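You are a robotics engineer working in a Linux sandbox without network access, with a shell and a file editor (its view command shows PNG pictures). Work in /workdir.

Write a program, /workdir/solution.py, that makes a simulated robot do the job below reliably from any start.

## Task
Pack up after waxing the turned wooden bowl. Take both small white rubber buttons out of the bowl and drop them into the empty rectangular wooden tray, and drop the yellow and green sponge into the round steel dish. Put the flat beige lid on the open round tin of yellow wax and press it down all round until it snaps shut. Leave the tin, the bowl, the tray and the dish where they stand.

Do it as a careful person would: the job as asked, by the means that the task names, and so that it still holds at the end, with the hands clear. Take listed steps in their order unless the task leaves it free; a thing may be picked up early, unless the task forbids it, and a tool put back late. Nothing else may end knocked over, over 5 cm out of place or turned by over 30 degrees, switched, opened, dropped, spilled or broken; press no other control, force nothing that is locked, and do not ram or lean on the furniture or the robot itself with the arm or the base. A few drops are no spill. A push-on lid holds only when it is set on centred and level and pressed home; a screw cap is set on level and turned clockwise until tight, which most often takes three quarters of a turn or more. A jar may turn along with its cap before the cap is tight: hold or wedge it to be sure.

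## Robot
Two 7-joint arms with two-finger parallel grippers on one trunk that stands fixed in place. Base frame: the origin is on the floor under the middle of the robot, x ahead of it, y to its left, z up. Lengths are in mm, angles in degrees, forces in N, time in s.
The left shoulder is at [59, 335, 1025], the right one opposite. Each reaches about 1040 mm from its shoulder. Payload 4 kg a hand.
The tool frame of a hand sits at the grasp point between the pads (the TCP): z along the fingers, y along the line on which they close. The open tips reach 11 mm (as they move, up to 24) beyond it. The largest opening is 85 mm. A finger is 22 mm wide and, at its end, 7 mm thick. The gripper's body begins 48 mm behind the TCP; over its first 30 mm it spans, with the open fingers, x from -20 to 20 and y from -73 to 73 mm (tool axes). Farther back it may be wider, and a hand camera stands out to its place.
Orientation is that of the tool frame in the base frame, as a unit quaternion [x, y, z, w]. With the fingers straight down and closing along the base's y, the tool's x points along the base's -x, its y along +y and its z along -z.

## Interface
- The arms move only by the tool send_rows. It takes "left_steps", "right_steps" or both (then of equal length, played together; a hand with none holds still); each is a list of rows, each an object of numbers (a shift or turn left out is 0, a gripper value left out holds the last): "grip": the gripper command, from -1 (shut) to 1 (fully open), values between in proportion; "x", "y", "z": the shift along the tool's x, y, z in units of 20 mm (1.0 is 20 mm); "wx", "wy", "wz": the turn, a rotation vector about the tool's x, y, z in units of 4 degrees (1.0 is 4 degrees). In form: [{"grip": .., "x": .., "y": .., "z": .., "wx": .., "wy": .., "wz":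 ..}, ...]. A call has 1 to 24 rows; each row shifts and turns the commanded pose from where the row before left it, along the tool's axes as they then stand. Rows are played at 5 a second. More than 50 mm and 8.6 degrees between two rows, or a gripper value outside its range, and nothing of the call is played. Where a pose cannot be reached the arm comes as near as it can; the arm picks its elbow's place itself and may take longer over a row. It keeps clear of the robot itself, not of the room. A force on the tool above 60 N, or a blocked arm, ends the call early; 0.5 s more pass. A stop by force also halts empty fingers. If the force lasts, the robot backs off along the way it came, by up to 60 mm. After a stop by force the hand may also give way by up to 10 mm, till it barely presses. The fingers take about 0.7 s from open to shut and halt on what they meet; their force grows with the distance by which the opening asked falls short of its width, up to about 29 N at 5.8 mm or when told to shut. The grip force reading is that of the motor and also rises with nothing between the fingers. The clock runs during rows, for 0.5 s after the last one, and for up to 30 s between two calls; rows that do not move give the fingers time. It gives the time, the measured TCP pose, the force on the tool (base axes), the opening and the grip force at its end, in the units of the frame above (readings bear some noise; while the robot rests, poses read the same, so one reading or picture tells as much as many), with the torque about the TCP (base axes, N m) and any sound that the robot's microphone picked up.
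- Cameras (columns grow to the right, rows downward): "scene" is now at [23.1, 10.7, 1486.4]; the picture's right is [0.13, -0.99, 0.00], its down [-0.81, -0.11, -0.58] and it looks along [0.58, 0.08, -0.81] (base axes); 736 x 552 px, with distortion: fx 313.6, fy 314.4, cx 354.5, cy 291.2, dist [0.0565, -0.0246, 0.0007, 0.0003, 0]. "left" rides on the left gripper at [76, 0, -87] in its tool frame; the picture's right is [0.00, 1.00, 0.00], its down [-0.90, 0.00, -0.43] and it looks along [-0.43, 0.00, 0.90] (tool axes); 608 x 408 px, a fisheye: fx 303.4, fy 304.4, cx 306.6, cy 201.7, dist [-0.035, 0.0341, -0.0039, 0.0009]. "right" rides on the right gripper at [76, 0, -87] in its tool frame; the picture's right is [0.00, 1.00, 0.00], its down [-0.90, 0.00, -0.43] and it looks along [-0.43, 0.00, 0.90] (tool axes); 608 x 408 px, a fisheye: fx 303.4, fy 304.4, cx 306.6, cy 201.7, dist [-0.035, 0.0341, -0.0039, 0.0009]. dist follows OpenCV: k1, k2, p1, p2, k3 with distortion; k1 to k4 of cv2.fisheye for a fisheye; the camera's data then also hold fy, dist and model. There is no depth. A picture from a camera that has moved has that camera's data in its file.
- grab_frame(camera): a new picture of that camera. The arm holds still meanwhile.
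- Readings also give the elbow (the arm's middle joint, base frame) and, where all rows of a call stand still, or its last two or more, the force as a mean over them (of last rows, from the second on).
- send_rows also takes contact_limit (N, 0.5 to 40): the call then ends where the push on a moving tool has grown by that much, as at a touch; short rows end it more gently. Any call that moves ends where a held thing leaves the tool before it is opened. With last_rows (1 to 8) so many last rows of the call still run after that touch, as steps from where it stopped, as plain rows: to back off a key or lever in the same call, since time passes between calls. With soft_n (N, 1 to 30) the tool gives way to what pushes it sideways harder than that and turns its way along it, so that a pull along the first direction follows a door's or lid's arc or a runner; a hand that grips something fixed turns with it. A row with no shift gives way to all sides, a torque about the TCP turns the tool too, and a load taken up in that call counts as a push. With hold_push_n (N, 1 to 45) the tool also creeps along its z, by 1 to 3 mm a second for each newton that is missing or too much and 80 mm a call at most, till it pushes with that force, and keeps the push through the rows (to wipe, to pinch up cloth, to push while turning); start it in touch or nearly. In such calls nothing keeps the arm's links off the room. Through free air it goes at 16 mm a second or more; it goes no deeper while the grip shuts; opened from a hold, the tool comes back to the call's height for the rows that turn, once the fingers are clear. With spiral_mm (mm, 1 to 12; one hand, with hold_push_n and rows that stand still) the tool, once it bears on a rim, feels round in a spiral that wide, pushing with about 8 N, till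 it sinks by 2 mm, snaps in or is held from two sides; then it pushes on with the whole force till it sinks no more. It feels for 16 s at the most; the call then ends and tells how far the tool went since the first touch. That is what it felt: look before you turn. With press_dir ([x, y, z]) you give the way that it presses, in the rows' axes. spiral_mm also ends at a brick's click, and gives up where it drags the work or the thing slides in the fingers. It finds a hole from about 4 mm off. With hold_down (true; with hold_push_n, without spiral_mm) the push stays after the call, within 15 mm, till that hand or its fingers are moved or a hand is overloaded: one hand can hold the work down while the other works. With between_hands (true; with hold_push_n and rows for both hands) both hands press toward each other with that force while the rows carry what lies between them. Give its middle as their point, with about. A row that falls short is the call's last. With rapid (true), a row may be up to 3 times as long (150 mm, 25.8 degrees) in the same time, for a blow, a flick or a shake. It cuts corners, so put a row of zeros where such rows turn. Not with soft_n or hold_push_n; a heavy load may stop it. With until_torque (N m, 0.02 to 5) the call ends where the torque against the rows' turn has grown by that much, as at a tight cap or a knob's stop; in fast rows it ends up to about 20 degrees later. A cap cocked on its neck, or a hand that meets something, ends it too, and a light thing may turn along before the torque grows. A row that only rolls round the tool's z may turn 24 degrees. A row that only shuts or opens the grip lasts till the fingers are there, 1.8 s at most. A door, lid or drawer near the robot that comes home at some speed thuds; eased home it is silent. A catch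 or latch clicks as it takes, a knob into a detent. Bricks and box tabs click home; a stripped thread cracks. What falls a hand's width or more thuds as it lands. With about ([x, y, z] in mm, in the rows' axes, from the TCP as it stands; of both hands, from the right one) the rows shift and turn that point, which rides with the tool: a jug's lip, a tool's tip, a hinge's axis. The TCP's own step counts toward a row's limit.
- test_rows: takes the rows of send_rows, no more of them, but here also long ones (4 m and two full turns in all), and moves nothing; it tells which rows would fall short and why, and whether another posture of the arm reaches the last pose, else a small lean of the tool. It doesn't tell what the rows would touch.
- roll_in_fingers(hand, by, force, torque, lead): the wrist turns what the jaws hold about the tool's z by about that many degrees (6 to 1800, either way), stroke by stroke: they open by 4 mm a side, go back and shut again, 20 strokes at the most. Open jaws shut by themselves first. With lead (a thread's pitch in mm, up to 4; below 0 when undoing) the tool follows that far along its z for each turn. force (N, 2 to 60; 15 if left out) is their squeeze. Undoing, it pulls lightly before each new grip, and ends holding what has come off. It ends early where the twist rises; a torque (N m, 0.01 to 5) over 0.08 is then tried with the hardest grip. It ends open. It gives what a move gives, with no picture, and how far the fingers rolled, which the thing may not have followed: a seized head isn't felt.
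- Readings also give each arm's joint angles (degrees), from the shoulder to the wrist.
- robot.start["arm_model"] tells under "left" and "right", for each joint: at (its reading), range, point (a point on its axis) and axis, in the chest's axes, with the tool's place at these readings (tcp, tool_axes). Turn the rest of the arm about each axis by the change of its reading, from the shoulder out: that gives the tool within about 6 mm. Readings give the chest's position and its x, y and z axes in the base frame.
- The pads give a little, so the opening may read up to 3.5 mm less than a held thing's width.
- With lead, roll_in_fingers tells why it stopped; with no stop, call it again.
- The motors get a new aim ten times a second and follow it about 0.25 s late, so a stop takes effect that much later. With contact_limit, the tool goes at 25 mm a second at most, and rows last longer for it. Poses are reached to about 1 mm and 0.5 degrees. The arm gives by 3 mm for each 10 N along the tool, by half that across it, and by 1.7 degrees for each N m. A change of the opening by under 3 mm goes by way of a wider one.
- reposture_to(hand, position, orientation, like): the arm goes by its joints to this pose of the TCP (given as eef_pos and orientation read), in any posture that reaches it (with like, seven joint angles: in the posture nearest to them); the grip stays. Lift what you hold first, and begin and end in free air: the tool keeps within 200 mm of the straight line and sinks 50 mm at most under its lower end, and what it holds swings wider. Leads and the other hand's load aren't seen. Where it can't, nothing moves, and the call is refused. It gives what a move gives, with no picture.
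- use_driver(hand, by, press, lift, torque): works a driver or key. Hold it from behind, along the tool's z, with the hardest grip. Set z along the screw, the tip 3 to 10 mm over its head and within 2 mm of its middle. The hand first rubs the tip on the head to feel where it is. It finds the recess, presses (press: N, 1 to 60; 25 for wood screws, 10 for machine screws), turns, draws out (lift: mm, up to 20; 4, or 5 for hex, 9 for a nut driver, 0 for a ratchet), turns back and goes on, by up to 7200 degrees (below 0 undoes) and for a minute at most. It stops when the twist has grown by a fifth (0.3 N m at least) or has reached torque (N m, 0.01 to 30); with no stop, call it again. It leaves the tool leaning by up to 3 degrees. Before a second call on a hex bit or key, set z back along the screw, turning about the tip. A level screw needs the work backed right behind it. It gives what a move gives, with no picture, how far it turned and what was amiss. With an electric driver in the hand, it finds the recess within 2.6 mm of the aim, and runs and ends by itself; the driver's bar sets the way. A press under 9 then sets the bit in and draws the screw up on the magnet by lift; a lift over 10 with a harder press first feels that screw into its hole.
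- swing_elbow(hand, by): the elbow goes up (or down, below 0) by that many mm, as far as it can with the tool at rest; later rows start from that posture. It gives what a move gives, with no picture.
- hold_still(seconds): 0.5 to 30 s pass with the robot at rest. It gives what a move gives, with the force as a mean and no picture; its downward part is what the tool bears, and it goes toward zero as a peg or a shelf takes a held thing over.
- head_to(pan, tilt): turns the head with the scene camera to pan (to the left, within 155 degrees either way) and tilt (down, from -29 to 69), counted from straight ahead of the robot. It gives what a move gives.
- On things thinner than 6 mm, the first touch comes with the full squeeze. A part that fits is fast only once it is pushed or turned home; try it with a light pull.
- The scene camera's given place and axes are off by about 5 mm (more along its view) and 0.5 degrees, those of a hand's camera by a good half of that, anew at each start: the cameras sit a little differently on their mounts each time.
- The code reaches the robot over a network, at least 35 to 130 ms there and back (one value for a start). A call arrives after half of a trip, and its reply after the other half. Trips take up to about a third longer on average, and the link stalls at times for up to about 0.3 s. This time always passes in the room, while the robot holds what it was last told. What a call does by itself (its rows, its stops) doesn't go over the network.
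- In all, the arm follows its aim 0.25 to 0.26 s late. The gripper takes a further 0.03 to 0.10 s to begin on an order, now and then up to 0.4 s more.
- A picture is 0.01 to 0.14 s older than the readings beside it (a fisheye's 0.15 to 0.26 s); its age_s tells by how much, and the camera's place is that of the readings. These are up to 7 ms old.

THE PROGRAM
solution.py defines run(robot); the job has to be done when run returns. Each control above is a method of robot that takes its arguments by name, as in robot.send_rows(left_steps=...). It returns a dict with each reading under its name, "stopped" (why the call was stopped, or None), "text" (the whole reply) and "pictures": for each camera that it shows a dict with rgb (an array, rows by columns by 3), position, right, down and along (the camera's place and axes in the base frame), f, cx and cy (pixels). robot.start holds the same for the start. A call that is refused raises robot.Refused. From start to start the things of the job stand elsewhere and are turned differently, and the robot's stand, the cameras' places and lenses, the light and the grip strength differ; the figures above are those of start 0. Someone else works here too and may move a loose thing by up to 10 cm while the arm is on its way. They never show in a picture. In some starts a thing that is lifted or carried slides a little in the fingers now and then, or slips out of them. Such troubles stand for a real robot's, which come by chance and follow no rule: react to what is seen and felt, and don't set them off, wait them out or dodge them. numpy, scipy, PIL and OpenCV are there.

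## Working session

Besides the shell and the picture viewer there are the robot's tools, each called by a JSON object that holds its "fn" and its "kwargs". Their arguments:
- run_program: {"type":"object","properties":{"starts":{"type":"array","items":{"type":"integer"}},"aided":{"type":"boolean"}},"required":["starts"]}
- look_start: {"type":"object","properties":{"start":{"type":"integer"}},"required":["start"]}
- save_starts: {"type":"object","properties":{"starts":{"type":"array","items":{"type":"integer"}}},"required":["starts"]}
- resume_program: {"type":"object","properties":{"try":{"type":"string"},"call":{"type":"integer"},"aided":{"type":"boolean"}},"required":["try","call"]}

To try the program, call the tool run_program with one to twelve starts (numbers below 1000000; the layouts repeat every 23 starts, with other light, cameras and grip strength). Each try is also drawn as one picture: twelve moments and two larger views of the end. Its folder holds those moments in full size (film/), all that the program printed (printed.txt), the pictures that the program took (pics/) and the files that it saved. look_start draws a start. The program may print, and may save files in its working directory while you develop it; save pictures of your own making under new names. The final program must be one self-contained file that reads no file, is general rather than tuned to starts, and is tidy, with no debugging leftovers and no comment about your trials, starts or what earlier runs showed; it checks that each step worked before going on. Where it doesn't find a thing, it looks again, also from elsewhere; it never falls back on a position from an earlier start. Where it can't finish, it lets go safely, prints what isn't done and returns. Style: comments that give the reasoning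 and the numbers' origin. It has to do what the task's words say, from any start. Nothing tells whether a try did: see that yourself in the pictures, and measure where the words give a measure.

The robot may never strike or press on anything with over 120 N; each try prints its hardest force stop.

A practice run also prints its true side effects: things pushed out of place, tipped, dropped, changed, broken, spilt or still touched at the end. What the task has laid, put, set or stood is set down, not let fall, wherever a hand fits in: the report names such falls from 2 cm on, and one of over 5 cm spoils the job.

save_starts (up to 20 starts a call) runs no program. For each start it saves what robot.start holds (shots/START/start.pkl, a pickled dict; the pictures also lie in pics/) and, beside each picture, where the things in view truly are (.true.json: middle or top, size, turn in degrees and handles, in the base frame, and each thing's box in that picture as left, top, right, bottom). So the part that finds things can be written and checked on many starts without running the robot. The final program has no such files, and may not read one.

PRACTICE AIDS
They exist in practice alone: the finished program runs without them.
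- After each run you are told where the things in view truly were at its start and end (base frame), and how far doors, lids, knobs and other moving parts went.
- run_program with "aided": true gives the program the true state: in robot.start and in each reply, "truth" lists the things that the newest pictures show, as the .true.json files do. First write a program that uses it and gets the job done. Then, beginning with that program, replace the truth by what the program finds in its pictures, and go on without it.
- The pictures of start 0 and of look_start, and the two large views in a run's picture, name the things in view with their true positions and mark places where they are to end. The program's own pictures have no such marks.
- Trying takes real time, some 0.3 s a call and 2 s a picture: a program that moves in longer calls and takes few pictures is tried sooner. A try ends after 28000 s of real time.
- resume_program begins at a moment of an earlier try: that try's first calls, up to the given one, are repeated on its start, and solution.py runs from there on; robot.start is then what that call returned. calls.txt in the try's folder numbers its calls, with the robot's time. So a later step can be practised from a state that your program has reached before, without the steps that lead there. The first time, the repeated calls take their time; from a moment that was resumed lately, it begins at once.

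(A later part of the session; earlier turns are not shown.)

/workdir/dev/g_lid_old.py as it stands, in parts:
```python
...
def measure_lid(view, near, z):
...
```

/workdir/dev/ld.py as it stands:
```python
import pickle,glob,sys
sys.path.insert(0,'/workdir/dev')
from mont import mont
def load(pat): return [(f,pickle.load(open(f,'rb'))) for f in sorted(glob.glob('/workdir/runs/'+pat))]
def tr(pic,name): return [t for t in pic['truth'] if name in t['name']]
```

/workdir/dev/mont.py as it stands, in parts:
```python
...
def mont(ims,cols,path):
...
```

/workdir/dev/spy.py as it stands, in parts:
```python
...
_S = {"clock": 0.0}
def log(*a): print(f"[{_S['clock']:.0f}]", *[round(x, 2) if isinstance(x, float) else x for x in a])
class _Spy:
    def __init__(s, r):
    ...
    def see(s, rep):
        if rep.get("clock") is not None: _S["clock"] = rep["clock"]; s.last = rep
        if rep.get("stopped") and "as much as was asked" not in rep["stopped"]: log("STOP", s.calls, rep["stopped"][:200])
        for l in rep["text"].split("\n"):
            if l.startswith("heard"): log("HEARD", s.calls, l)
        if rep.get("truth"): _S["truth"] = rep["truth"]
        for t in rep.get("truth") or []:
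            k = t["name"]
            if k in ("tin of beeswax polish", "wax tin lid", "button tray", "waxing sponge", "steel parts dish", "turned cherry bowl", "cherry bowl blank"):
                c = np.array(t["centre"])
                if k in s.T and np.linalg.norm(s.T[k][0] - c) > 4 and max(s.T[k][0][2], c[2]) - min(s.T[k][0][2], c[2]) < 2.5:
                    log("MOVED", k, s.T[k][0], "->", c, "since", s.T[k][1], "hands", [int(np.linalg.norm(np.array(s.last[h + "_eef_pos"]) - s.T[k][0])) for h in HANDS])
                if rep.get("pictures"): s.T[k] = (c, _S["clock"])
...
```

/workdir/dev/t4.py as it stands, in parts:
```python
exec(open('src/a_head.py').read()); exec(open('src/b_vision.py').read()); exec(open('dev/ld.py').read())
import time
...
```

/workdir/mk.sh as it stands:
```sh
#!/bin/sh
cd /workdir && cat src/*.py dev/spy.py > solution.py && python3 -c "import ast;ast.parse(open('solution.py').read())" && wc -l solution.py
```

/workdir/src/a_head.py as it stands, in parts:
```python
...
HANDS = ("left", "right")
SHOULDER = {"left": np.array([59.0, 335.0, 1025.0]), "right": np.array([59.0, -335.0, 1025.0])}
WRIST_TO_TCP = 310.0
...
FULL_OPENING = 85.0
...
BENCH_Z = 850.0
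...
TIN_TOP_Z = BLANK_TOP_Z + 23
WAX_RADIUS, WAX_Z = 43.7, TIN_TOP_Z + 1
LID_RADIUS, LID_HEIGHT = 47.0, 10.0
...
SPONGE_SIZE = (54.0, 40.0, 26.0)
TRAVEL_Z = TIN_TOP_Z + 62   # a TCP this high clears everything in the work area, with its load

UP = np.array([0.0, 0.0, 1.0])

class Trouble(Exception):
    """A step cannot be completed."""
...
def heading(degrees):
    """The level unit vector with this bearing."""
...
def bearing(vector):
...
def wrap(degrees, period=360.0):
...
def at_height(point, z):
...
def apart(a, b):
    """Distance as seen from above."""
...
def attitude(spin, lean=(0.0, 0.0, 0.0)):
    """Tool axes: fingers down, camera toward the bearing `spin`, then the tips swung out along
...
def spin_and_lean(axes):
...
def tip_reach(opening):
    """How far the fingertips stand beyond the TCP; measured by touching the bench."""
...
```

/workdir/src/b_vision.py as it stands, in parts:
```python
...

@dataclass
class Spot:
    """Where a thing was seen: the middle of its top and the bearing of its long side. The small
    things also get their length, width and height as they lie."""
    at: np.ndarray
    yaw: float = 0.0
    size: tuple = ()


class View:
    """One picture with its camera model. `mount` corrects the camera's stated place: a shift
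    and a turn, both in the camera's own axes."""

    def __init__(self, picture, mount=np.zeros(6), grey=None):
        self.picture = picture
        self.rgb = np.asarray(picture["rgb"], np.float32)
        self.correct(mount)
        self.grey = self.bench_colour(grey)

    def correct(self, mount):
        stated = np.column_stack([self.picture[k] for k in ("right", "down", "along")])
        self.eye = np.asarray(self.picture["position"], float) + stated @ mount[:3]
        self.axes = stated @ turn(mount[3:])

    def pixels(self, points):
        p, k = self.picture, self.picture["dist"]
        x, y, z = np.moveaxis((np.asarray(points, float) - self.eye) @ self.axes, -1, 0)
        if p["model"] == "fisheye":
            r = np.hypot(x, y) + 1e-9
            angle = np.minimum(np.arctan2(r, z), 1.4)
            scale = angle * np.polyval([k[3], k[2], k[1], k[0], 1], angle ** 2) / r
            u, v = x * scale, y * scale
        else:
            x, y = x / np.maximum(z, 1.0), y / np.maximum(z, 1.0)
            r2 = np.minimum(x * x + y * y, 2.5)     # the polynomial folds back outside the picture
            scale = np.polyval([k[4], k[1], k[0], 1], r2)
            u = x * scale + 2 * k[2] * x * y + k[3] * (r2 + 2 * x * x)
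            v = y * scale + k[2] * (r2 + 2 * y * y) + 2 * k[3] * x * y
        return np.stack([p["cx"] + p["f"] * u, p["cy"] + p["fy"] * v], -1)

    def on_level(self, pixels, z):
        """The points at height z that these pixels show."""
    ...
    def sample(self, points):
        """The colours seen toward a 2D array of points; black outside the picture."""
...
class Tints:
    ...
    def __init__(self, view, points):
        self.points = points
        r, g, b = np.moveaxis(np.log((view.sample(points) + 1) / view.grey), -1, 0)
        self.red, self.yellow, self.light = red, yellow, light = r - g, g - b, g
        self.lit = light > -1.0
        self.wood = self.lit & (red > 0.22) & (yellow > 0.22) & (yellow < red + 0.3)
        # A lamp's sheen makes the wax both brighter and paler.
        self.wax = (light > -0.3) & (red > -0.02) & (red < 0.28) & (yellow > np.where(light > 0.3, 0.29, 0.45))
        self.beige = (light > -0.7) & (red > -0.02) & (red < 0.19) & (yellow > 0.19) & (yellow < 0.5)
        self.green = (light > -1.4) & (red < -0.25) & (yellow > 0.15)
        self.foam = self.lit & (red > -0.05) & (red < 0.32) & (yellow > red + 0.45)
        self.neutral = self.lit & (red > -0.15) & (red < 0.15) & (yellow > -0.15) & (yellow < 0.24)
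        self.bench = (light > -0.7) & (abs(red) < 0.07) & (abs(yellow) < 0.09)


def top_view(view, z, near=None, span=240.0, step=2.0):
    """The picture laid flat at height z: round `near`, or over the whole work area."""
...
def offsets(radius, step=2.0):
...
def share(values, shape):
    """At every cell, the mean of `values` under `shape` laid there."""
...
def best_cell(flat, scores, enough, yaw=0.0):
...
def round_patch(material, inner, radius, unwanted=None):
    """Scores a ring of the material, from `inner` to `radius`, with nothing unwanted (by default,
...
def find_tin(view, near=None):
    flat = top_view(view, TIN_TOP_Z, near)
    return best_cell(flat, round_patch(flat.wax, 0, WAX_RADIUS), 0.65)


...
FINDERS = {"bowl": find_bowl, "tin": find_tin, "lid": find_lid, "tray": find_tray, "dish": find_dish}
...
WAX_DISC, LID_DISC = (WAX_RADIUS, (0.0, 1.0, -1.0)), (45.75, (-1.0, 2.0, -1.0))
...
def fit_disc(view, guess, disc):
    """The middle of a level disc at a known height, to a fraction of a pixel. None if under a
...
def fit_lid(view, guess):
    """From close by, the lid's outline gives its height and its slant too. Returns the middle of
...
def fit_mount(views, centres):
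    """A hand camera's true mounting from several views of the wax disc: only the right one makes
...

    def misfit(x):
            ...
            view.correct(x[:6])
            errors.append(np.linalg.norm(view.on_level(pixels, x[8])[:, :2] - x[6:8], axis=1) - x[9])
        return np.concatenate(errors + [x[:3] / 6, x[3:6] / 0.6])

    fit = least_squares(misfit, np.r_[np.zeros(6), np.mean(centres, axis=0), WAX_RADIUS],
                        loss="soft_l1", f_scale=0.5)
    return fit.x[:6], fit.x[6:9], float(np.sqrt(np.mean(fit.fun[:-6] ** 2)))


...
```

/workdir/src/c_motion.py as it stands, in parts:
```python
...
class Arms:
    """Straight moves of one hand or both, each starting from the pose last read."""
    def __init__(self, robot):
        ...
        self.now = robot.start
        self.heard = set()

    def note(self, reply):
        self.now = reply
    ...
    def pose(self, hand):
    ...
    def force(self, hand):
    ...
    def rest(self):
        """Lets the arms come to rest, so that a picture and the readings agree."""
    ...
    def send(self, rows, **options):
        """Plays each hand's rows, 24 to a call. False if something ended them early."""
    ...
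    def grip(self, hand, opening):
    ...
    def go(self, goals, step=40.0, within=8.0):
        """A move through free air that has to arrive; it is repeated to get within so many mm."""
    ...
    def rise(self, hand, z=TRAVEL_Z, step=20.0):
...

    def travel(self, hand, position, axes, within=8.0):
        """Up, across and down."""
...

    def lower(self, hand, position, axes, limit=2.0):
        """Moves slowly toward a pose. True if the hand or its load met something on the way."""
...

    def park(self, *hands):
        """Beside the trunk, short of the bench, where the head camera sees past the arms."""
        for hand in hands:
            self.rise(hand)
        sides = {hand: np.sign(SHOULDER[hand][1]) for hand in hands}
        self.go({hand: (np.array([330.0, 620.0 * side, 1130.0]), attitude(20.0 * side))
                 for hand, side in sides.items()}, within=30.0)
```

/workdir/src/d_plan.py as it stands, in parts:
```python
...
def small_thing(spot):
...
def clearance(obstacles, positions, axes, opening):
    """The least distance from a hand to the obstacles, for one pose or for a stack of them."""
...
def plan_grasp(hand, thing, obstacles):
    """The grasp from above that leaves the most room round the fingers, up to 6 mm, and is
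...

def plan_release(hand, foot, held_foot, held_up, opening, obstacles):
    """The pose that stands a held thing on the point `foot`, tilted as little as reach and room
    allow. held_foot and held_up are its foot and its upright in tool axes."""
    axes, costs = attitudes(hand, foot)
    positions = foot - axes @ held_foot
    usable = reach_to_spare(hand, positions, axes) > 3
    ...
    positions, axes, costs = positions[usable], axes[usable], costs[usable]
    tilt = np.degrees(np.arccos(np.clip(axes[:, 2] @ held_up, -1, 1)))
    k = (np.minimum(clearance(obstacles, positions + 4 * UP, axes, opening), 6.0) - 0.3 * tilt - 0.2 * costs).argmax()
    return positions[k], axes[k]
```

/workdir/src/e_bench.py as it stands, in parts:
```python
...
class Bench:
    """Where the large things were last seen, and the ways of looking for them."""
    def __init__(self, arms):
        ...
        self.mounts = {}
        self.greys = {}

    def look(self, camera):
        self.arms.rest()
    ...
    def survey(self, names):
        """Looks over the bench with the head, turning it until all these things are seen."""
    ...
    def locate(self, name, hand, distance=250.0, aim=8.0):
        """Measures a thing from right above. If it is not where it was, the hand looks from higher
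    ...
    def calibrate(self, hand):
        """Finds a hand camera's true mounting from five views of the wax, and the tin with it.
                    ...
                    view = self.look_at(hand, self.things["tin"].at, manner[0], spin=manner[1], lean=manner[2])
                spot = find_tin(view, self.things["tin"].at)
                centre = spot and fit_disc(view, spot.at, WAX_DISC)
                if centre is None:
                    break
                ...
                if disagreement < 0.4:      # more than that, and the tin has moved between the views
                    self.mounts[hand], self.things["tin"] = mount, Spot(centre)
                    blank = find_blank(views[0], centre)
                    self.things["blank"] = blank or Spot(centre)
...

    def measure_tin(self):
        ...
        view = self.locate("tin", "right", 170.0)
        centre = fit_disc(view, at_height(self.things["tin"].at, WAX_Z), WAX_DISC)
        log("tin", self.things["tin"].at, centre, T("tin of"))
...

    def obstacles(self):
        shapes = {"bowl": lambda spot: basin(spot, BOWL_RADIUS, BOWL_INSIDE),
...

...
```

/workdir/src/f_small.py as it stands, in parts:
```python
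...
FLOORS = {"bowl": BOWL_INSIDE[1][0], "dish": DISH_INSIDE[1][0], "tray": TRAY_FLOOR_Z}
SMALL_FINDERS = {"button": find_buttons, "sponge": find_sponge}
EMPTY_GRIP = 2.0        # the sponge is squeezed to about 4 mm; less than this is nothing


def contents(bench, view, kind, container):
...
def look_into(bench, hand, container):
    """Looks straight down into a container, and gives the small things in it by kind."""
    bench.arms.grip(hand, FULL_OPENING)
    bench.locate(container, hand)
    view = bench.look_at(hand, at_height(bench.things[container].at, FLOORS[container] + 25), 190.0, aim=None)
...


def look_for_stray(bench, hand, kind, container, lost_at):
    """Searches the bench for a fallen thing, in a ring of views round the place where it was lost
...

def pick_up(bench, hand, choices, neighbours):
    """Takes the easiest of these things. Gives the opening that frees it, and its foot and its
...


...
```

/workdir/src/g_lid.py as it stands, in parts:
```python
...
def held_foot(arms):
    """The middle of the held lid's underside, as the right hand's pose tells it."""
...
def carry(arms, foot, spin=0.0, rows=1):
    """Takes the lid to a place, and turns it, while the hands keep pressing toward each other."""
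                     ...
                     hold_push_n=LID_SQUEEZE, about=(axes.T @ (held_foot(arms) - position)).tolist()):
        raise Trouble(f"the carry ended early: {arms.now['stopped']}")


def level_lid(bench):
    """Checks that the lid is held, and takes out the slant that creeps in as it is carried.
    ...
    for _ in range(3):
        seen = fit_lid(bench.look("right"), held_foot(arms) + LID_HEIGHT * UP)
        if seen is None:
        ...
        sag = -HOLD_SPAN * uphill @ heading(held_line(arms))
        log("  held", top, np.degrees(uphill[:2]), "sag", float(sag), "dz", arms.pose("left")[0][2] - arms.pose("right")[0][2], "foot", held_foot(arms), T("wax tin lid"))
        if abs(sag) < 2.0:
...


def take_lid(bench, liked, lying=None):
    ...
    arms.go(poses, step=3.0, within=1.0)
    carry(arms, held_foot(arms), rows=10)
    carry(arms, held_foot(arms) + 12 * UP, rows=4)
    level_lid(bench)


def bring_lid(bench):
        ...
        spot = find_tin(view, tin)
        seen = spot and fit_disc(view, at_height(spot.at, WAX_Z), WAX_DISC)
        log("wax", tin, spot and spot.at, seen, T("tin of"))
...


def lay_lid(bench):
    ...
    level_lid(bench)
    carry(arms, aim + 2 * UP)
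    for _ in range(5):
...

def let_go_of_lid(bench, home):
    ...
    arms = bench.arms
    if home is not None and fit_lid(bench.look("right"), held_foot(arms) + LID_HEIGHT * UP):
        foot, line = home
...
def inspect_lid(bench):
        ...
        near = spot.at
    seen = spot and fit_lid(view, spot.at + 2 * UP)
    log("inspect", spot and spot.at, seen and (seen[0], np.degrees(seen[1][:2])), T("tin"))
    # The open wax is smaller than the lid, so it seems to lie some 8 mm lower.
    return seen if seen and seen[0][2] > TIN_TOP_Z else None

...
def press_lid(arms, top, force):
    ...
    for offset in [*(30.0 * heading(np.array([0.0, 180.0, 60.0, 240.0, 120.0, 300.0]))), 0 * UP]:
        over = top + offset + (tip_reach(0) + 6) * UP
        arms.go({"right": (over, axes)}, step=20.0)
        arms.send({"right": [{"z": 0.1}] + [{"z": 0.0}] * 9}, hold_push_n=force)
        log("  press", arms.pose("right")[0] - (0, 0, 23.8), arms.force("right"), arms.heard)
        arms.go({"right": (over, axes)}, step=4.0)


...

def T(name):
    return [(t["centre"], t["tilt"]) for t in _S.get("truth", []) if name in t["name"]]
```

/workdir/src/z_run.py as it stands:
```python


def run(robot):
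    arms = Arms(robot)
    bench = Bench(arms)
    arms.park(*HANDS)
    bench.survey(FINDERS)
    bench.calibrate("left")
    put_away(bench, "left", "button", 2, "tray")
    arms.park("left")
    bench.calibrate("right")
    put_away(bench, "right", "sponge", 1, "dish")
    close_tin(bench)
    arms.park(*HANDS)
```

```bash
cd /workdir; python3 - <<'E'
def sub(f,*pairs):
    s=open(f).read()
    for a,b in zip(pairs[::2],pairs[1::2]):
        assert a in s,(f,a)
        s=s.replace(a,b,1)
    open(f,'w').write(s)
sub('src/b_vision.py',
'''        r, g, b = np.moveaxis(np.log((view.sample(points) + 1) / view.grey), -1, 0)
        self.red, self.yellow, self.light = red, yellow, light = r - g, g - b, g
''','''        colour = view.sample(points)
        r, g, b = np.moveaxis(np.log((colour + 1) / view.grey), -1, 0)
        r = np.where(colour[..., 0] > 247, np.maximum(r, g + 0.05), r)      # red is the first to be clipped
        self.red, self.yellow, self.light = red, yellow, light = r - g, g - b, g
''',
'''        self.wax = (light > -0.3) & (red > -0.02) & (red < 0.28) & (yellow > np.where(light > 0.3, 0.29, 0.45))
''','''        sheen = (light > 0.3) | (colour[..., 1] > 240)
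        self.wax = (light > -0.3) & (red > -0.02) & (red < 0.28) & (yellow > np.where(sheen, 0.24, 0.45))
''',
'''    flat = top_view(view, TIN_TOP_Z, near)
    return best_cell(flat, round_patch(flat.wax, 0, WAX_RADIUS), 0.65)
''','''    """A disc of wax with the wood of its block showing round it."""
    flat = top_view(view, WAX_Z, near)
    r = np.hypot(*offsets(WAX_RADIUS + 24))
    on_wood = share(flat.wood, (r > WAX_RADIUS + 4) & (r < WAX_RADIUS + 24)) > 0.2
    return best_cell(flat, round_patch(flat.wax, 0, WAX_RADIUS) * on_wood, 0.65)
''',
'''view.on_level(pixels, x[8])[:, :2] - x[6:8], axis=1) - x[9])''','''view.on_level(pixels, WAX_Z)[:, :2] - x[6:8], axis=1) - x[8])''',
'''np.mean(centres, axis=0), WAX_RADIUS]''','''np.mean(centres, axis=0)[:2], WAX_RADIUS]''',
'''fit.x[:6], fit.x[6:9], float''','''fit.x[:6], at_height(fit.x[6:8], WAX_Z), float''')
sub('src/a_head.py','WAX_RADIUS, WAX_Z = 43.7','WAX_RADIUS, WAX_Z = 43.6')
sub('src/e_bench.py',
'''                spot = find_tin(view, self.things["tin"].at)
                centre = spot and fit_disc(view, spot.at, WAX_DISC)
''','''                spot = find_tin(view, self.things["tin"].at) or self.things["tin"]
                centre = fit_disc(view, spot.at, WAX_DISC)
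''',
'''fit_disc(view, at_height(self.things["tin"].at, WAX_Z), WAX_DISC)''','''fit_disc(view, self.things["tin"].at, WAX_DISC)''',
'''                    self.mounts[hand], self.things["tin"] = mount, Spot(centre)
''','''                    log("mount", hand, mount, centre, disagreement, T("tin of"))
                    self.mounts[hand], self.things["tin"] = mount, Spot(centre)
''')
s=open('src/c_motion.py').read()
a=s.index('    def travel('); b=s.index('    def lower(')
s=s[:a]+'''    def swing(self, hand, position, axes):
        """A long move by the joints, which ends with the elbow straight up. In straight rows past
        the shoulder the arm may twist itself up to its joints' limits."""
        side, front = 1 if hand == "right" else -1, bearing(position - WRIST_TO_TCP * axes[:, 2] - SHOULDER[hand])
        spin, lean = spin_and_lean(axes)
        like = [side * front, 35.0, 0.0, 75.0, 0.0, 70.0 - lean @ heading(front), side * wrap(spin - front)]
        self.note(self.robot.reposture_to(hand=hand, position=position.tolist(), like=[float(q) for q in like],
                                          orientation=Rotation.from_matrix(axes).as_quat().tolist()))
        if self.now["stopped"]:
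            raise Trouble(f"a move ended early: {self.now['stopped']}")

    def travel(self, hand, position, axes, within=8.0):
        """Up, across and down."""
        self.rise(hand)
        if hand in self.parked:
            self.parked.remove(hand)
            self.swing(hand, at_height(position, max(position[2], SWING_Z)), axes)
        elif abs(self.now[hand + "_joint angles"][2]) > 45:     # the elbow sinks sideways over many moves
            self.note(self.robot.swing_elbow(hand=hand, by=150.0))
            log("elbow", hand, self.now[hand + "_joint angles"])
        if position[2] < TRAVEL_Z - 10:
            self.go({hand: (at_height(position, TRAVEL_Z), axes)})
        self.go({hand: (position, axes)}, within=within)

'''+s[b:]
a=s.index('    def park(')
s=s[:a]+'''    def park(self, *hands):
        """Beside the trunk, short of the bench, where the head camera sees past the arms."""
        for hand in hands:
            if hand not in self.parked:
                side = np.sign(SHOULDER[hand][1])
                self.rise(hand, SWING_Z, 30.0)
                self.swing(hand, np.array([330.0, 620.0 * side, 1130.0]), attitude(20.0 * side))
                self.parked.add(hand)
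'''
s=s.replace("        self.heard = set()\n","        self.heard = set()\n        self.parked = set()\n")
open('src/c_motion.py','w').write(s)
sub('src/a_head.py','with its load\n','with its load\nSWING_Z = TRAVEL_Z + 50     # a move by the joints may sink by 50 mm\n')
sub('src/g_lid.py',
'''        raise Trouble(f"the carry ended early: {arms.now['stopped']}")
''','''        raise Trouble(f"the carry ended early: {arms.now['stopped']}")
    if np.linalg.norm(held_foot(arms) - foot) > 10:
        raise Trouble("the arms do not reach that far together")
''',
'fit_disc(view, at_height(spot.at, WAX_Z), WAX_DISC)','fit_disc(view, spot.at, WAX_DISC)',
'carry(arms, aim + 2 * UP)','carry(arms, aim - (LID_HEIGHT - 4) * UP)',
'seen[0][2] > TIN_TOP_Z else','seen[0][2] > TIN_TOP_Z - 1 else',
'''        over = top + offset + (tip_reach(0) + 6) * UP
        arms.go({"right": (over, axes)}, step=20.0)
        arms.send({"right": [{"z": 0.1}] + [{"z": 0.0}] * 9}, hold_push_n=force)
''','''        over = top + offset + (tip_reach(0) + 12) * UP
        arms.go({"right": (over, axes)}, step=20.0)
        arms.send({"right": [{"z": 0.2}] * 2 + [{"z": 0.0}] * 10}, hold_push_n=force)
''',
'''        arms.go({"right": (over, axes)}, step=4.0)
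''','''        # The arm has given by some 10 mm, and would drag the tin if it moved on too soon.
        arms.go({"right": (over, axes)}, step=4.0, within=3.0)
''',
'''"sag", float(sag), "dz", arms.pose("left")[0][2] - arms.pose("right")[0][2], "foot", held_foot(arms), T("wax tin lid"))''',
'''"sag", float(sag), T("wax tin lid"), np.round(arms.now["left_joint angles"]), np.round(arms.now["right_joint angles"]))''')
sub('dev/spy.py','''            if l.startswith("heard"): log("HEARD", s.calls, l)
''','''            if l.startswith("heard") or "out of reach" in l: log("NOTE", s.calls, l[:200])
''')
E
./mk.sh; cat dev/t4.py | head -40
```

```text
1259 solution.py
exec(open('src/a_head.py').read()); exec(open('src/b_vision.py').read()); exec(open('dev/ld.py').read())
import time
np.set_printoptions(precision=2,suppress=True,linewidth=200)
N={'bowl':'turned','tin':'tin of','lid':'wax tin lid','tray':'button tray','dish':'dish'}
bc=best_cell; last={}
def best_cell(flat,scores,enough,yaw=0.):
    c=np.unravel_index(scores.argmax(),scores.shape); far=np.linalg.norm(flat.points-flat.points[c],axis=-1)>60
    last['s']=(scores.max(),scores[far].max()); return bc(flat,scores,enough,yaw)
T={}
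for f,p in load(sys.argv[1]):
    for k,n in N.items():
        for t in tr(p,n): T[f.split('/')[-2],k]=t
S={}
for f,p in load(sys.argv[1]):
    v=View(p); run=f.split('/')[-2]
    for k in N:
        if 'scene' in f or f.endswith(k+'.pkl'):
            t=(tr(p,N[k]) or [T.get((run,k))])[0]
            if t is None: continue
            t0=time.time(); s=FINDERS[k](v,None if 'scene' in f else np.array(t['centre'])+[20,-10,0])
            e=apart(s.at,t['centre']) if s else 999
            S.setdefault((k,'scene' in f),[]).append((e,*last['s'],time.time()-t0,abs(wrap(s.yaw-t['yaw'],180)) if s and k=='tray' else 0))
            if e>15: print(f,k,e,last)
for k in sorted(S):
    a=np.array(S[k]); print(k,len(a),'err max',a[:,0].max().round(1),'score min/med',a[:,1].min().round(2),np.median(a[:,1]).round(2),'second max',a[:,2].max().round(2),'t',a[:,3].max().round(2),'yaw',a[:,4].max())
```

```bash
cd /workdir; cat > dev/reg.py <<'E'
exec(open('src/a_head.py').read()); exec(open('src/b_vision.py').read()); exec(open('dev/ld.py').read())
import json
np.set_printoptions(precision=2,suppress=True,linewidth=200)
N={'bowl':'turned','tin':'tin of','lid':'wax tin lid','tray':'button tray','dish':'dish'}
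bc=best_cell; last={}
def best_cell(flat,scores,enough,yaw=0.):
    c=np.unravel_index(scores.argmax(),scores.shape); far=np.linalg.norm(flat.points-flat.points[c],axis=-1)>60
    last['s']=(scores.max(),scores[far].max()); return bc(flat,scores,enough,yaw)
S={}; ims=[]
for pat in sys.argv[1:]:
  for f,p in load(pat):
    if 'cam' not in p: continue
    v=View(p); scene=p['cam']=='scene'
    L=tr(p,'wax tin lid'); covered=L and L[0]['centre'][2]>900
    for k,n in N.items():
        t=tr(p,n)
        if not t or (covered and k in('tin','lid')): continue
        c=np.array(t[0]['centre'],float); d=c-v.eye
        if not scene and (d@v.axes[:,2]/np.linalg.norm(d)<np.cos(np.radians(14)) or not 160<np.linalg.norm(d)<450): continue
        s=FINDERS[k](v,None if scene else c+[20,-10,0]); e=apart(s.at,c) if s else 999
        S.setdefault((k,scene),[]).append((e,*last['s']))
        if e>(18 if scene else 10): print(f[14:],k,round(e),np.array(last['s'])); ims.append(cv2.resize(p['rgb'],(608,408)))
for k in sorted(S):
    a=np.array(S[k]); print(k,len(a),'err max',a[:,0].max().round(1),'score min/med',a[:,1].min().round(2),np.median(a[:,1]).round(2),'second max',a[:,2].max().round(2))
if ims: mont(ims[:9],3,'view/a.png')
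E
time python3 dev/reg.py '00[89]*/snap*.pkl' '01[1239]*/snap*.pkl'
```

```text
008_start0/snap_01_scene_all.pkl tin 19 [0.9 0. ]
008_start0/snap_01_scene_all.pkl tray 27 [0.74 0.41]
008_start0/snap_01_scene_all.pkl dish 24 [0.64 0.53]
008_start4/snap_01_scene_all.pkl tray 19 [0.66 0.42]
011_start0/snap_005_scene.pkl tin 19 [0.92 0.  ]
011_start0/snap_005_scene.pkl tray 27 [0.74 0.41]
011_start0/snap_005_scene.pkl dish 24 [0.68 0.52]
012_start5/snap_005_scene.pkl tray 28 [0.53 0.3 ]
013_start5/snap_005_scene.pkl tray 28 [0.53 0.31]
019_start0/snap_005_scene.pkl tin 19 [0.9  0.01]
019_start0/snap_005_scene.pkl tray 27 [0.74 0.4 ]
019_start0/snap_005_scene.pkl dish 24 [0.64 0.53]
019_start7/snap_175_left.pkl dish 999 [0.18 0.17]
('bowl', False) 82 err max 6.3 score min/med 0.62 0.84 second max 0.31
('dish', False) 17 err max 999.0 score min/med 0.18 0.78 second max 0.5
('dish', True) 19 err max 24.2 score min/med 0.64 0.76 second max 0.53
('lid', False) 11 err max 6.0 score min/med 0.88 0.94 second max 0.33
('lid', True) 1 err max 17.0 score min/med 0.95 0.95 second max 0.46
('tin', False) 140 err max 6.3 score min/med 0.78 0.95 second max 0.22
('tin', True) 19 err max 19.2 score min/med 0.9 0.91 second max 0.17
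('tray', False) 39 err max 6.0 score min/med 0.78 0.87 second max 0.44
('tray', True) 19 err max 27.8 score min/med 0.53 0.63 second max 0.47
real	1m28.828s
user	1m25.725s
sys	0m2.076s
```

{"fn": "run_program", "kwargs": {"starts": [0,2,9], "aided": true}}

```text
start 0: the program ran to its end; ended at 347 s after 239 calls; force stops 0; side effects: none; picture: runs/022_start0/film.png
truly, at the start (base frame, mm): tin of beeswax polish middle [584.0, -123.0, 927.0], turned -99.0 degrees; rubber gripping button middle [678.0, 180.0, 874.0], turned -90.0 degrees; button tray middle [581.0, 534.0, 863.0], turned 89.0 degrees; rubber gripping button middle [722.0, 180.0, 874.0], turned -90.0 degrees; waxing sponge middle [700.0, 132.0, 870.0]; steel parts dish middle [771.0, -133.0, 873.0], turned -115.0 degrees; turned cherry bowl middle [700.0, 150.0, 882.0], turned -90.0 degrees; drilled plywood strip middle [550.0, -550.0, 858.0], turned -90.0 degrees; cherry bowl blank middle [580.0, -100.0, 882.0], turned -90.0 degrees
truly, at the end (base frame, mm): tin of beeswax polish middle [587.0, -120.0, 927.0], turned -99.0 degrees; rubber gripping button middle [580.0, 562.0, 872.0], turned 8.0 degrees; button tray middle [581.0, 534.0, 863.0], turned 89.0 degrees; rubber gripping button middle [578.0, 503.0, 872.0], turned -119.0 degrees; waxing sponge middle [768.0, -132.0, 867.0]; steel parts dish middle [771.0, -133.0, 873.0], turned -115.0 degrees; drilled plywood strip middle [550.0, -550.0, 858.0], turned -90.0 degrees
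truly, parts that move: tool drawer slides from 0 (shut) to 330 (open) mm: 0 at the start, 0 to 0 on the way, 0 at the end; press ram slides from 0 (shut) to 29 (open) mm: 0 at the start, 0 to 0 on the way, 0 at the end; fourth plywood jaw slides from 0 (shut) to 18 (open) mm: -0 at the start, -0 to -0 on the way, -0 at the end; third plywood jaw slides from 0 (shut) to 18 (open) mm: 0 at the start, 0 to 0 on the way, 0 at the end; slotted anvil plate turns from 0 (shut) to 270 (open) degrees: 0 at the start, 0 to 0 on the way, 0 at the end; second plywood jaw slides from 0 (shut) to 18 (open) mm: 0 at the start, 0 to 0 on the way, 0 at the end; first plywood jaw slides from 0 (shut) to 18 (open) mm: 0 at the start, 0 to 0 on the way, 0 at the end; fixings drawer slides from 0 (shut) to 330 (open) mm: 0 at the start, 0 to 0 on the way, 0 at the end
.  37. -23.  90.  17.  57. 111.]
[251]   held [ 529.2 -292.5 1027.9] [-1.1  1.9] sag -3.28 [([529.0, -291.0, 1024.0], 2)] [47. 31. -7. 83.  5. 22. 88.] [-15.  28. -25.  73.  12.  81. 115.]
[254]   held [ 529.2 -292.3 1026.7] [-0.1  0.7] sag -0.93 [([529.0, -291.0, 1023.0], 0)] [47. 31. -7. 83.  5. 21. 88.] [-15.  28. -25.  73.  12.  81. 115.]
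[259] MOVED wax tin lid [ 529. -291. 1023.] -> [ 585. -126. 1024.] since 253.6 hands [225, 137]
[259] wax [ 584.7 -123.8  939. ] [ 582.7 -121.8  939. ] [ 584.2 -123.2  939. ] [([584.0, -123.0, 927.0], 0)]
[260]   held [ 584.6 -126.5 1026.9] [ 1.2 -1.7] sag 2.9 [([585.0, -126.0, 1024.0], 2)] [ -7.  39. -52.  84.  -1.  35. 137.] [  7.  37. -20.  57.  13.  88.  80.]
[263]   held [ 584.4 -126.6 1025.7] [0.5 2.7] sag -3.84 [([584.0, -126.0, 1022.0], 2)] [ -7.  39. -52.  84.  -1.  36. 137.] [  7.  37. -20.  57.  13.  88.  80.]
[265]   held [ 583.9 -126.7 1023.8] [ 1.2 -0. ] sag 0.52 [([584.0, -126.0, 1020.0], 1)] [ -7.  39. -52.  84.  -1.  35. 137.] [  7.  37. -20.  57.  13.  88.  81.]
[269]   held [ 584.8 -125.4  951.7] [1.  0.5] sag -0.34 [([584.0, -125.0, 948.0], 1)] [ -7.  45. -52.  90.   2.  25. 139.] [  6.  39. -20.  67.  14.  76.  79.]
[271]   held [ 584.3 -123.8  951.3] [ 1.6 -0.5] sag 1.4 [([584.0, -123.0, 948.0], 2)] [ -8.  45. -52.  91.   2.  25. 139.] [  6.  39. -20.  67.  14.  76.  79.]
[274] STOP 195 stopped in row 4 (right hand): the held thing left the tool; the commanded pose is now the measured one
[288] inspect [ 584.7 -121.8  942. ] (array([ 583.6, -122.2,  940.9]), array([ 0.1, -0.6])) [([583.0, -122.0, 927.0], 0), ([583.0, -122.0, 937.0], 0)]
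[293] NOTE 205 heard: snap
[293]   press [ 613.3 -121.3  940.4] [-3.9 -1.3 18.2] {'heard', 'snap'}
[299]   press [ 552.9 -122.9  940.7] [-4.  -1.7 16.8] {'heard', 'snap'}
[307]   press [597.4 -98.  940.7] [-3.9 -1.7 17.4] {'heard', 'snap'}
[314]   press [ 569.  -147.2  940.6] [-4.6 -2.1 17.4] {'heard', 'snap'}
[320]   press [568.3 -97.1 940.7] [-4.3 -1.6 18.3] {'heard', 'snap'}
[327]   press [ 598.7 -148.2  940.6] [-3.5 -1.3 18. ] {'heard', 'snap'}
[334]   press [ 583.8 -121.1  940.7] [-4.  -2.5 17. ] {'heard', 'snap'}
[341] MOVED tin of beeswax polish [ 583. -122.  927.] -> [ 587. -120.  927.] since 288.1 hands [809, 75]
[341] MOVED wax tin lid [ 583. -122.  937.] -> [ 587. -120.  936.] since 288.1 hands [806, 67]
[341] inspect [ 588.7 -119.8  942. ] (array([ 587.6, -120.6,  939.9]), array([ 0. , -0.4])) [([587.0, -120.0, 927.0], 0), ([587.0, -120.0, 936.0], 0)]

start 2: the program ran to its end; ended at 365 s after 248 calls; force stops 0; side effects: none; picture: runs/022_start2/film.png
truly, at the start (base frame, mm): tin of beeswax polish middle [645.0, -148.0, 927.0], turned 96.0 degrees; rubber gripping button middle [728.0, 130.0, 874.0], turned -90.0 degrees; button tray middle [641.0, 402.0, 863.0], turned 91.0 degrees; rubber gripping button middle [772.0, 130.0, 874.0], turned -90.0 degrees; waxing sponge middle [750.0, 82.0, 870.0]; steel parts dish middle [802.0, -113.0, 873.0], turned -90.0 degrees; cherry bowl blank middle [630.0, -150.0, 882.0], turned -90.0 degrees; wax tin lid middle [580.0, -340.0, 855.0], turned -90.0 degrees
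truly, at the end (base frame, mm): tin of beeswax polish middle [645.0, -154.0, 927.0], turned 95.0 degrees; rubber gripping button middle [642.0, 370.0, 872.0], turned -10.0 degrees; button tray middle [641.0, 402.0, 863.0], turned 91.0 degrees; rubber gripping button middle [642.0, 435.0, 872.0], turned 5.0 degrees; waxing sponge middle [800.0, -109.0, 867.0]; steel parts dish middle [802.0, -113.0, 873.0], turned -90.0 degrees; drilled plywood strip middle [600.0, -600.0, 858.0], turned -90.0 degrees
truly, parts that move: tool drawer slides from 0 (shut) to 330 (open) mm: 0 at the start, 0 to 0 on the way, 0 at the end; third plywood jaw slides from 0 (shut) to 18 (open) mm: 0 at the start, 0 to 0 on the way, 0 at the end; fourth plywood jaw slides from 0 (shut) to 18 (open) mm: -0 at the start, -0 to -0 on the way, -0 at the end; press ram slides from 0 (shut) to 29 (open) mm: 0 at the start, 0 to 0 on the way, 0 at the end; second plywood jaw slides from 0 (shut) to 18 (open) mm: 0 at the start, 0 to 0 on the way, 0 at the end; first plywood jaw slides from 0 (shut) to 18 (open) mm: 0 at the start, 0 to 0 on the way, 0 at the end; fixings drawer slides from 0 (shut) to 330 (open) mm: 0 at the start, 0 to 0 on the way, 0 at the end; drill stop button slides from 0 (shut) to 3 (open) mm: -0 at the start, -0 to -0 on the way, -0 at the end
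6.0)]
[217] tin [ 644.7 -149.1  939. ] [ 644.5 -149.1  939. ] [([645.0, -148.0, 927.0], 0)]
[236] line 125.0 lid [ 580. -342.  850.] [ 580.  -341.6  860. ] [([580.0, -340.0, 855.0], 0)]
[240] left touch [ 0.1  0.8 -1.6]
[242] right touch [-0.2 -0.3 -1. ]
[249]   held [ 580.4 -342.8  868. ] [ 1.9 -2.3] sag 4.54 [([580.0, -341.0, 866.0], 4)] [48. 50. -6. 77.  3.  8. 92.] [-23.  45. -33.  77.  26.  65. 111.]
[251]   held [ 580.3 -342.9  870.2] [-0.4  0.5] sag -1.02 [([580.0, -341.0, 868.0], 0)] [48. 50. -6. 77.  3.  8. 92.] [-23.  45. -33.  77.  26.  65. 111.]
[256]   held [ 580.6 -343.4 1025.6] [-0.3  0.9] sag -1.47 [([580.0, -342.0, 1023.0], 1)] [46. 40. -8. 65.  4. 30. 91.] [-22.  38. -36.  60.  21.  88. 116.]
[262] MOVED wax tin lid [ 580. -342. 1023.] -> [ 645. -151. 1023.] since 256.4 hands [252, 162]
[262] wax [ 644.5 -149.1  939. ] [ 644.5 -147.1  939. ] [ 645.9 -148.1  939. ] [([645.0, -148.0, 927.0], 0)]
[264]   held [ 644.3 -152.6 1025. ] [-0.  -0.4] sag 0.55 [([645.0, -151.0, 1023.0], 1)] [  1.  45. -45.  69.  -2.  43. 139.] [  4.  47. -28.  39.  21.  97.  83.]
[267]   held [ 645.5 -150.9  952. ] [-0.7  0. ] sag -0.29 [([645.0, -149.0, 950.0], 1)] [ -0.  50. -46.  75.  -1.  33. 142.] [  2.  48. -28.  51.  21.  85.  81.]
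[270]   held [ 644.9 -149.1  951. ] [-0.8  0.1] sag -0.38 [([645.0, -147.0, 949.0], 1)] [ -1.  50. -46.  76.  -1.  33. 142.] [  2.  48. -28.  52.  21.  84.  81.]
[288] inspect [ 642.5 -149.1  942. ] (array([ 641.7, -147.3,  943.1]), array([ 0.8, -5.6])) [([643.0, -148.0, 927.0], 0), ([643.0, -147.0, 941.0], 6)]
[303] MOVED tin of beeswax polish [ 643. -148.  927.] -> [ 644. -152.  927.] since 288.2 hands [853, 74]
[303] inspect [ 642.5 -153.1  942. ] (array([ 643.1, -152.7,  939.7]), array([-0.4, -0.5])) [([644.0, -152.0, 927.0], 0), ([644.0, -152.0, 937.0], 0)]
[309] NOTE 210 heard: snap
[309]   press [ 672.8 -152.1  940.3] [-3.   0.7 16.4] {'heard', 'snap'}
[316]   press [ 613.7 -152.7  940.5] [-2.  -0.4 17.3] {'heard', 'snap'}
[323]   press [ 658.  -126.1  940.6] [-2.7  0.1 17.7] {'heard', 'snap'}
[331]   press [ 628.2 -177.5  940.7] [-2.2 -0.5 15.9] {'heard', 'snap'}
[338]   press [ 628.6 -126.5  940.6] [-3.4 -0.4 17.1] {'heard', 'snap'}
[345]   press [ 658.3 -178.3  940.7] [-1.6 -0.5 16.9] {'heard', 'snap'}
[351]   press [ 643.6 -152.3  940.7] [-4.1 -1.6 19.1] {'heard', 'snap'}
[360] inspect [ 646.5 -155.1  942. ] (array([ 644.3, -155.3,  938.7]), array([-0.1, -0.5])) [([645.0, -154.0, 927.0], 0), ([645.0, -154.0, 936.0], 0)]

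start 9: the program ran to its end; ended at 424 s after 289 calls; force stops 0; side effects: none; picture: runs/022_start9/film.png
truly, at the start (base frame, mm): tin of beeswax polish middle [596.0, -142.0, 927.0], turned 62.0 degrees; rubber gripping button middle [678.0, 130.0, 874.0], turned -90.0 degrees; button tray middle [607.0, 406.0, 863.0], turned 96.0 degrees; rubber gripping button middle [722.0, 130.0, 874.0], turned -90.0 degrees; waxing sponge middle [700.0, 82.0, 870.0]; steel parts dish middle [765.0, -149.0, 873.0], turned 165.0 degrees; cherry bowl blank middle [580.0, -150.0, 882.0], turned -90.0 degrees; wax tin lid middle [530.0, -340.0, 855.0], turned -90.0 degrees
truly, at the end (base frame, mm): tin of beeswax polish middle [592.0, -146.0, 927.0], turned 62.0 degrees; rubber gripping button middle [610.0, 376.0, 872.0], turned -14.0 degrees; button tray middle [608.0, 406.0, 863.0], turned 96.0 degrees; rubber gripping button middle [604.0, 435.0, 872.0], turned 175.0 degrees; waxing sponge middle [768.0, -156.0, 867.0]; steel parts dish middle [765.0, -149.0, 873.0], turned 165.0 degrees; drilled plywood strip middle [550.0, -600.0, 858.0], turned -90.0 degrees
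truly, parts that move: tool drawer slides from 0 (shut) to 330 (open) mm: 0 at the start, 0 to 0 on the way, 0 at the end; third plywood jaw slides from 0 (shut) to 18 (open) mm: 0 at the start, 0 to 0 on the way, 0 at the end; fourth plywood jaw slides from 0 (shut) to 18 (open) mm: -0 at the start, -0 to -0 on the way, -0 at the end; press ram slides from 0 (shut) to 29 (open) mm: 0 at the start, 0 to 0 on the way, 0 at the end; second plywood jaw slides from 0 (shut) to 18 (open) mm: 0 at the start, 0 to 0 on the way, 0 at the end; fixings drawer slides from 0 (shut) to 330 (open) mm: 0 at the start, 0 to 0 on the way, 0 at the end; drill stop button slides from 0 (shut) to 3 (open) mm: -0 at the start, -0 to -0 on the way, -0 at the end; drill table slides from 0 (shut) to 32 (open) mm: 0 at the start, 0 to 0 on the way, 0 at the end
held [ 528.5 -340.4  870.7] [-0.1 -0.2] sag 0.14 [([529.0, -340.0, 868.0], 1)] [55. 46. -0. 85.  4.  3. 86.] [-19.  36. -22.  90.  16.  56. 118.]
[317]   held [ 529.9 -341.  1026.4] [-0.4  0.4] sag -0.89 [([530.0, -340.0, 1023.0], 0)] [53. 36. -4. 74.  5. 25. 86.] [-20.  29. -24.  72.  12.  81. 121.]
[323] MOVED wax tin lid [ 530. -340. 1023.] -> [ 594. -144. 1022.] since 316.9 hands [256, 167]
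[323] wax [ 594.6 -142.5  939. ] [ 594.6 -140.5  939. ] [ 595.9 -141.8  939. ] [([596.0, -142.0, 927.0], 0)]
[324]   held [ 593.8 -144.7 1025.1] [-0.4  0. ] sag -0.22 [([594.0, -144.0, 1022.0], 1)] [ -3.  40. -48.  81.  -3.  35. 136.] [  6.  38. -20.  56.  13.  88.  82.]
[328]   held [ 593.4 -144.1  952.9] [-0.8  0.8] sag -1.49 [([594.0, -143.0, 949.0], 1)] [ -3.  45. -48.  88.  -1.  25. 139.] [  5.  40. -19.  66.  14.  76.  81.]
[330]   held [ 594.1 -142.8  951.5] [-0.5 -0.2] sag 0.12 [([595.0, -142.0, 948.0], 1)] [ -3.  45. -48.  88.  -1.  25. 139.] [  5.  40. -19.  66.  14.  76.  81.]
[332]   held [ 595.3 -142.1  950.7] [-0.5 -0.2] sag 0.16 [([596.0, -141.0, 947.0], 1)] [ -4.  46. -49.  88.  -0.  25. 140.] [  5.  40. -19.  66.  14.  76.  81.]
[334]   held [ 594.4 -142.6  951.2] [-0.7 -0. ] sag -0.25 [([595.0, -142.0, 948.0], 1)] [ -3.  46. -49.  88.  -0.  25. 139.] [  5.  40. -19.  66.  14.  76.  81.]
[352] inspect [ 594.6 -140.5  942. ] (array([ 592.7, -139.7,  944.1]), array([ 4.1, -2.3])) [([595.0, -141.0, 927.0], 0), ([594.0, -140.0, 940.0], 5)]
[365] inspect [ 594.6 -140.5  942. ] (array([ 594.1, -141. ,  940.7]), array([-0.2, -0.4])) [([595.0, -141.0, 927.0], 0), ([595.0, -141.0, 937.0], 0)]
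[370] NOTE 255 heard: snap
[370]   press [ 624.8 -137.8  940.4] [-3.7 -1.7 18.5] {'snap', 'heard'}
[377]   press [ 564.7 -138.7  940.8] [-4.  -1.1 16.7] {'snap', 'heard'}
[384]   press [ 611.4 -113.3  940.7] [-4.4 -2.1 18.9] {'snap', 'heard'}
[391]   press [ 578.9 -167.6  940.7] [-4.6 -0.9 19.8] {'snap', 'heard'}
[398]   press [ 578.9 -114.6  940.7] [-3.1 -2.3 18. ] {'snap', 'heard'}
[404]   press [ 610.8 -167.7  940.8] [-2.8 -1.3 17.5] {'snap', 'heard'}
[411]   press [ 594.6 -139.6  940.8] [-3.8 -0.8 18.8] {'snap', 'heard'}
[418] MOVED tin of beeswax polish [ 595. -141.  927.] -> [ 592. -146.  927.] since 365.2 hands [830, 76]
[418] MOVED wax tin lid [ 595. -141.  937.] -> [ 592. -146.  936.] since 365.2 hands [828, 69]
[418] inspect [ 592.6 -146.5  942. ] (array([ 590.7, -146.1,  939.9]), array([-0.4, -0.6])) [([592.0, -146.0, 927.0], 0), ([592.0, -146.0, 936.0], 0)]
```

```bash
cd /workdir; cat > dev/sub.py <<'E'
def sub(f,*pairs):
    s=open(f).read()
    for a,b in zip(pairs[::2],pairs[1::2]):
        assert a in s,(f,a)
        s=s.replace(a,b,1)
    open(f,'w').write(s)
def cut(f,a,b,new):
    s=open(f).read(); i=s.index(a); j=s.index(b,i) if b else len(s)
    open(f,'w').write(s[:i]+new+s[j:])
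E
python3 - <<'E'
exec(open('dev/sub.py').read())
cut('src/f_small.py','def pick_up(',None,'''@dataclass
class Hold:
    """A thing in the fingers: the opening that frees it, its foot and its upright in tool axes,
    and the pose in which it was taken."""
    opening: float
    foot: np.ndarray
    up: np.ndarray
    taken_at: tuple


def pick_up(bench, hand, choices, neighbours):
    """Takes the easiest of these things."""
    arms = bench.arms
    plans = []
    for thing in choices:
        obstacles = bench.obstacles() + [small_thing(other) for other in neighbours if other is not thing]
        plans.append((*plan_grasp(hand, thing, obstacles), thing))
    _, position, axes, opening, thing = max(plans, key=lambda plan: plan[0])
    log("plan", _, position, spin_and_lean(axes), opening, thing.at, thing.size, T("gripping"), T("sponge"))
    arms.grip(hand, opening)
    arms.travel(hand, position + APPROACH * UP, axes, within=1.5)
    arms.lower(hand, position, axes)
    log("at", arms.pose(hand)[0] - position, arms.force(hand))
    if arms.pose(hand)[0][2] > position[2] + thing.size[2] / 2:
        raise Trouble("the fingers met something on the way down")
    arms.grip(hand, 0.0)
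    log("gripped", arms.opening(hand), arms.force(hand))
    if arms.opening(hand) < EMPTY_GRIP:
        arms.grip(hand, opening)
        raise Trouble("the fingers closed on nothing")
    position, axes = arms.pose(hand)
    return Hold(opening, axes.T @ (thing.at - thing.size[2] * UP - position), axes.T @ UP, (position, axes))


def set_down(bench, hand, kind, container, hold):
    """Lowers the held thing until it touches the container's floor, and only then lets go."""
    arms = bench.arms
    touched_early = None
    for _ in range(3):
        view = bench.locate(container, hand, aim=14.0)
        if arms.opening(hand) < EMPTY_GRIP:
            raise Trouble("it slipped out")
        spot = bench.things[container]
        foot = at_height(spot.at, FLOORS[container])
        if container == "tray":     # one button to each half, so that they do not meet
            there = contents(bench, view, kind, container)
            foot = max((foot + along * heading(spot.yaw) for along in (-30.0, 30.0)),
                       key=lambda point: min([apart(point, other.at) for other in there], default=0.0))
        position, axes = plan_release(hand, foot, hold, bench.obstacles())
        arms.travel(hand, position + APPROACH * UP, axes, within=3.0)
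        arms.lower(hand, position - 10 * UP, axes)
        log("set", arms.pose(hand)[0] - position, spin_and_lean(axes), arms.opening(hand))
        # An early touch is the rim of a container that was moved, or else the thing has slid
        # down in the fingers: a second look tells which.
        if arms.pose(hand)[0][2] < position[2] + 13 or touched_early is not None and apart(touched_early, foot) < 6:
            arms.grip(hand, hold.opening)
            return
        touched_early = foot
    raise Trouble(f"the floor of the {container} cannot be reached")


def put_back(arms, hand, hold):
    """Sets a thing that could not be placed down where it came from, if it is still held."""
    arms.rest()
    if arms.opening(hand) >= EMPTY_GRIP:
        position, axes = hold.taken_at
        arms.travel(hand, position + APPROACH * UP, axes, within=3.0)
        arms.lower(hand, position, axes)
        arms.grip(hand, hold.opening)


def put_away(bench, hand, kind, count, container):
    """Moves things of one kind until the hand camera sees all of them in their container."""
    arms = bench.arms
    moved, places = 0, []       # places: where a missing thing may lie, the likeliest last
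    for _ in range(count + 6):
        try:
            seen = look_into(bench, hand, "bowl")
            choices = seen[kind]
            if not choices:
                if len(look_into(bench, hand, container)[kind]) >= count:
                    return
                places = places or [bench.things[container].at, bench.things["bowl"].at]
                choices = look_for_stray(bench, hand, kind, container, places.pop())
            if not choices:
                continue
            hold = pick_up(bench, hand, choices, seen["button"] + seen["sponge"])
            try:
                set_down(bench, hand, kind, container, hold)
            except Trouble:
                places.append(arms.pose(hand)[0])
                put_back(arms, hand, hold)
                raise
            moved += 1
            set_at = arms.pose(hand)[0]
            there = look_into(bench, hand, container)[kind]
            log("there", [(t.at, t.size[2]) for t in there], T("gripping"), T("sponge"))
            if min(moved, len(there)) >= count:
                return
            if len(there) < moved:
                places.append(set_at)
        except Trouble as trouble:
            print(f"Trying again with the {kind}: {trouble}.")
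    raise Trouble(f"not every {kind} was seen there")
''')
sub('src/f_small.py','''is nothing
''','''is nothing
APPROACH = 62.0         # the bowl's depth and a margin: so far above its goal a hand slows down
''',
'''    bench.arms.grip(hand, FULL_OPENING)
    bench.locate''','''    bench.arms.rise(hand)
    bench.arms.grip(hand, FULL_OPENING)
    bench.locate''')
sub('src/d_plan.py','def plan_release(hand, foot, held_foot, held_up, opening, obstacles):','def plan_release(hand, foot, hold, obstacles):',
'''allow. held_foot and held_up are its foot and its upright in tool axes."""''','allow."""',
'axes @ held_foot','axes @ hold.foot','@ held_up','@ hold.up','''    k = (np.minimum(clearance(obstacles, positions + 4 * UP, axes, opening), 6.0) - 0.3 * tilt - 0.2 * costs).argmax()
''','''    room = np.minimum(clearance(obstacles, positions + 4 * UP, axes, hold.opening), 6.0)
    k = (room - 0.3 * tilt - 0.2 * costs).argmax()
''')
sub('src/e_bench.py','''        self.greys = {}
''','''        self.greys = {}
        self.lid_height_error = 0.0
''','''    def obstacles(self):''','''    def measure_lid(self, view, guess):
        """Blur and glare make the lid look up to 3 mm too low; the error found on the bench is
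        taken off."""
        seen = fit_lid(view, guess + self.lid_height_error * UP)
        return seen and (seen[0] - self.lid_height_error * UP, seen[1])

    def obstacles(self):''')
sub('src/g_lid.py',
'seen = fit_lid(bench.look("right"), held_foot(arms) + LID_HEIGHT * UP)','seen = see_held_lid(bench)',
'''def level_lid(bench):''','''def see_held_lid(bench):
    return bench.measure_lid(bench.look("right"), held_foot(bench.arms) + LID_HEIGHT * UP)


def level_lid(bench):''',
'''    carry(arms, held_foot(arms), rows=10)
''','''    seen = None if lying else see_held_lid(bench)
    if seen:
        bench.lid_height_error += seen[0][2] - BENCH_Z - LID_HEIGHT
        log("bias", bench.lid_height_error, np.degrees(seen[1]))
    carry(arms, held_foot(arms), rows=10)
''',
'fit_lid(bench.look("right"), held_foot(arms) + LID_HEIGHT * UP):','see_held_lid(bench):',
'fit_lid(view, spot.at + 2 * UP)','bench.measure_lid(view, spot.at + 2 * UP)',
'''

def T(name):
    return [(t["centre"], t["tilt"]) for t in _S.get("truth", []) if name in t["name"]]
''','')
open('src/z_run.py','w').write('''

# ================================ The job ================================

def clear_buttons(bench):
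    bench.calibrate("left")
    put_away(bench, "left", "button", 2, "tray")


def clear_sponge(bench):
    bench.calibrate("right")
    put_away(bench, "right", "sponge", 1, "dish")


def run(robot):
    arms = Arms(robot)
    bench = Bench(arms)
    steps = (("look over the bench", lambda bench: bench.survey(FINDERS)),
             ("put both buttons into the tray", clear_buttons),
             ("put the sponge into the dish", clear_sponge),
             ("close the tin", close_tin))
    arms.park(*HANDS)
    for name, step in steps:
        try:
            step(bench)
        except (Trouble, robot.Refused) as trouble:
            print(f"Not done: {name} ({trouble}).")
        arms.park(*HANDS)
''')
sub('dev/spy.py','''def log(*a): print(f"[{_S['clock']:.0f}]", *[round(x, 2) if isinstance(x, float) else x for x in a])
''','''import builtins as _b, io as _io
def log(*a):
    o = _io.StringIO(); _b.print(f"[{_S['clock']:.0f}#{_S.get('calls', 0)}]", *[round(float(x), 2) if isinstance(x, float) else x for x in a], file=o)
    open("log.txt", "a").write(o.getvalue().replace("array", "").replace(".0,", ",").replace(".0]", "]"))
def print(*a): log("PRINT", *a); _b.print(*a)
def T(name):
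    return [(t["centre"], t["tilt"]) for t in _S.get("truth", []) if name in t["name"]]
''')
E
./mk.sh
```

```text
1316 solution.py
```

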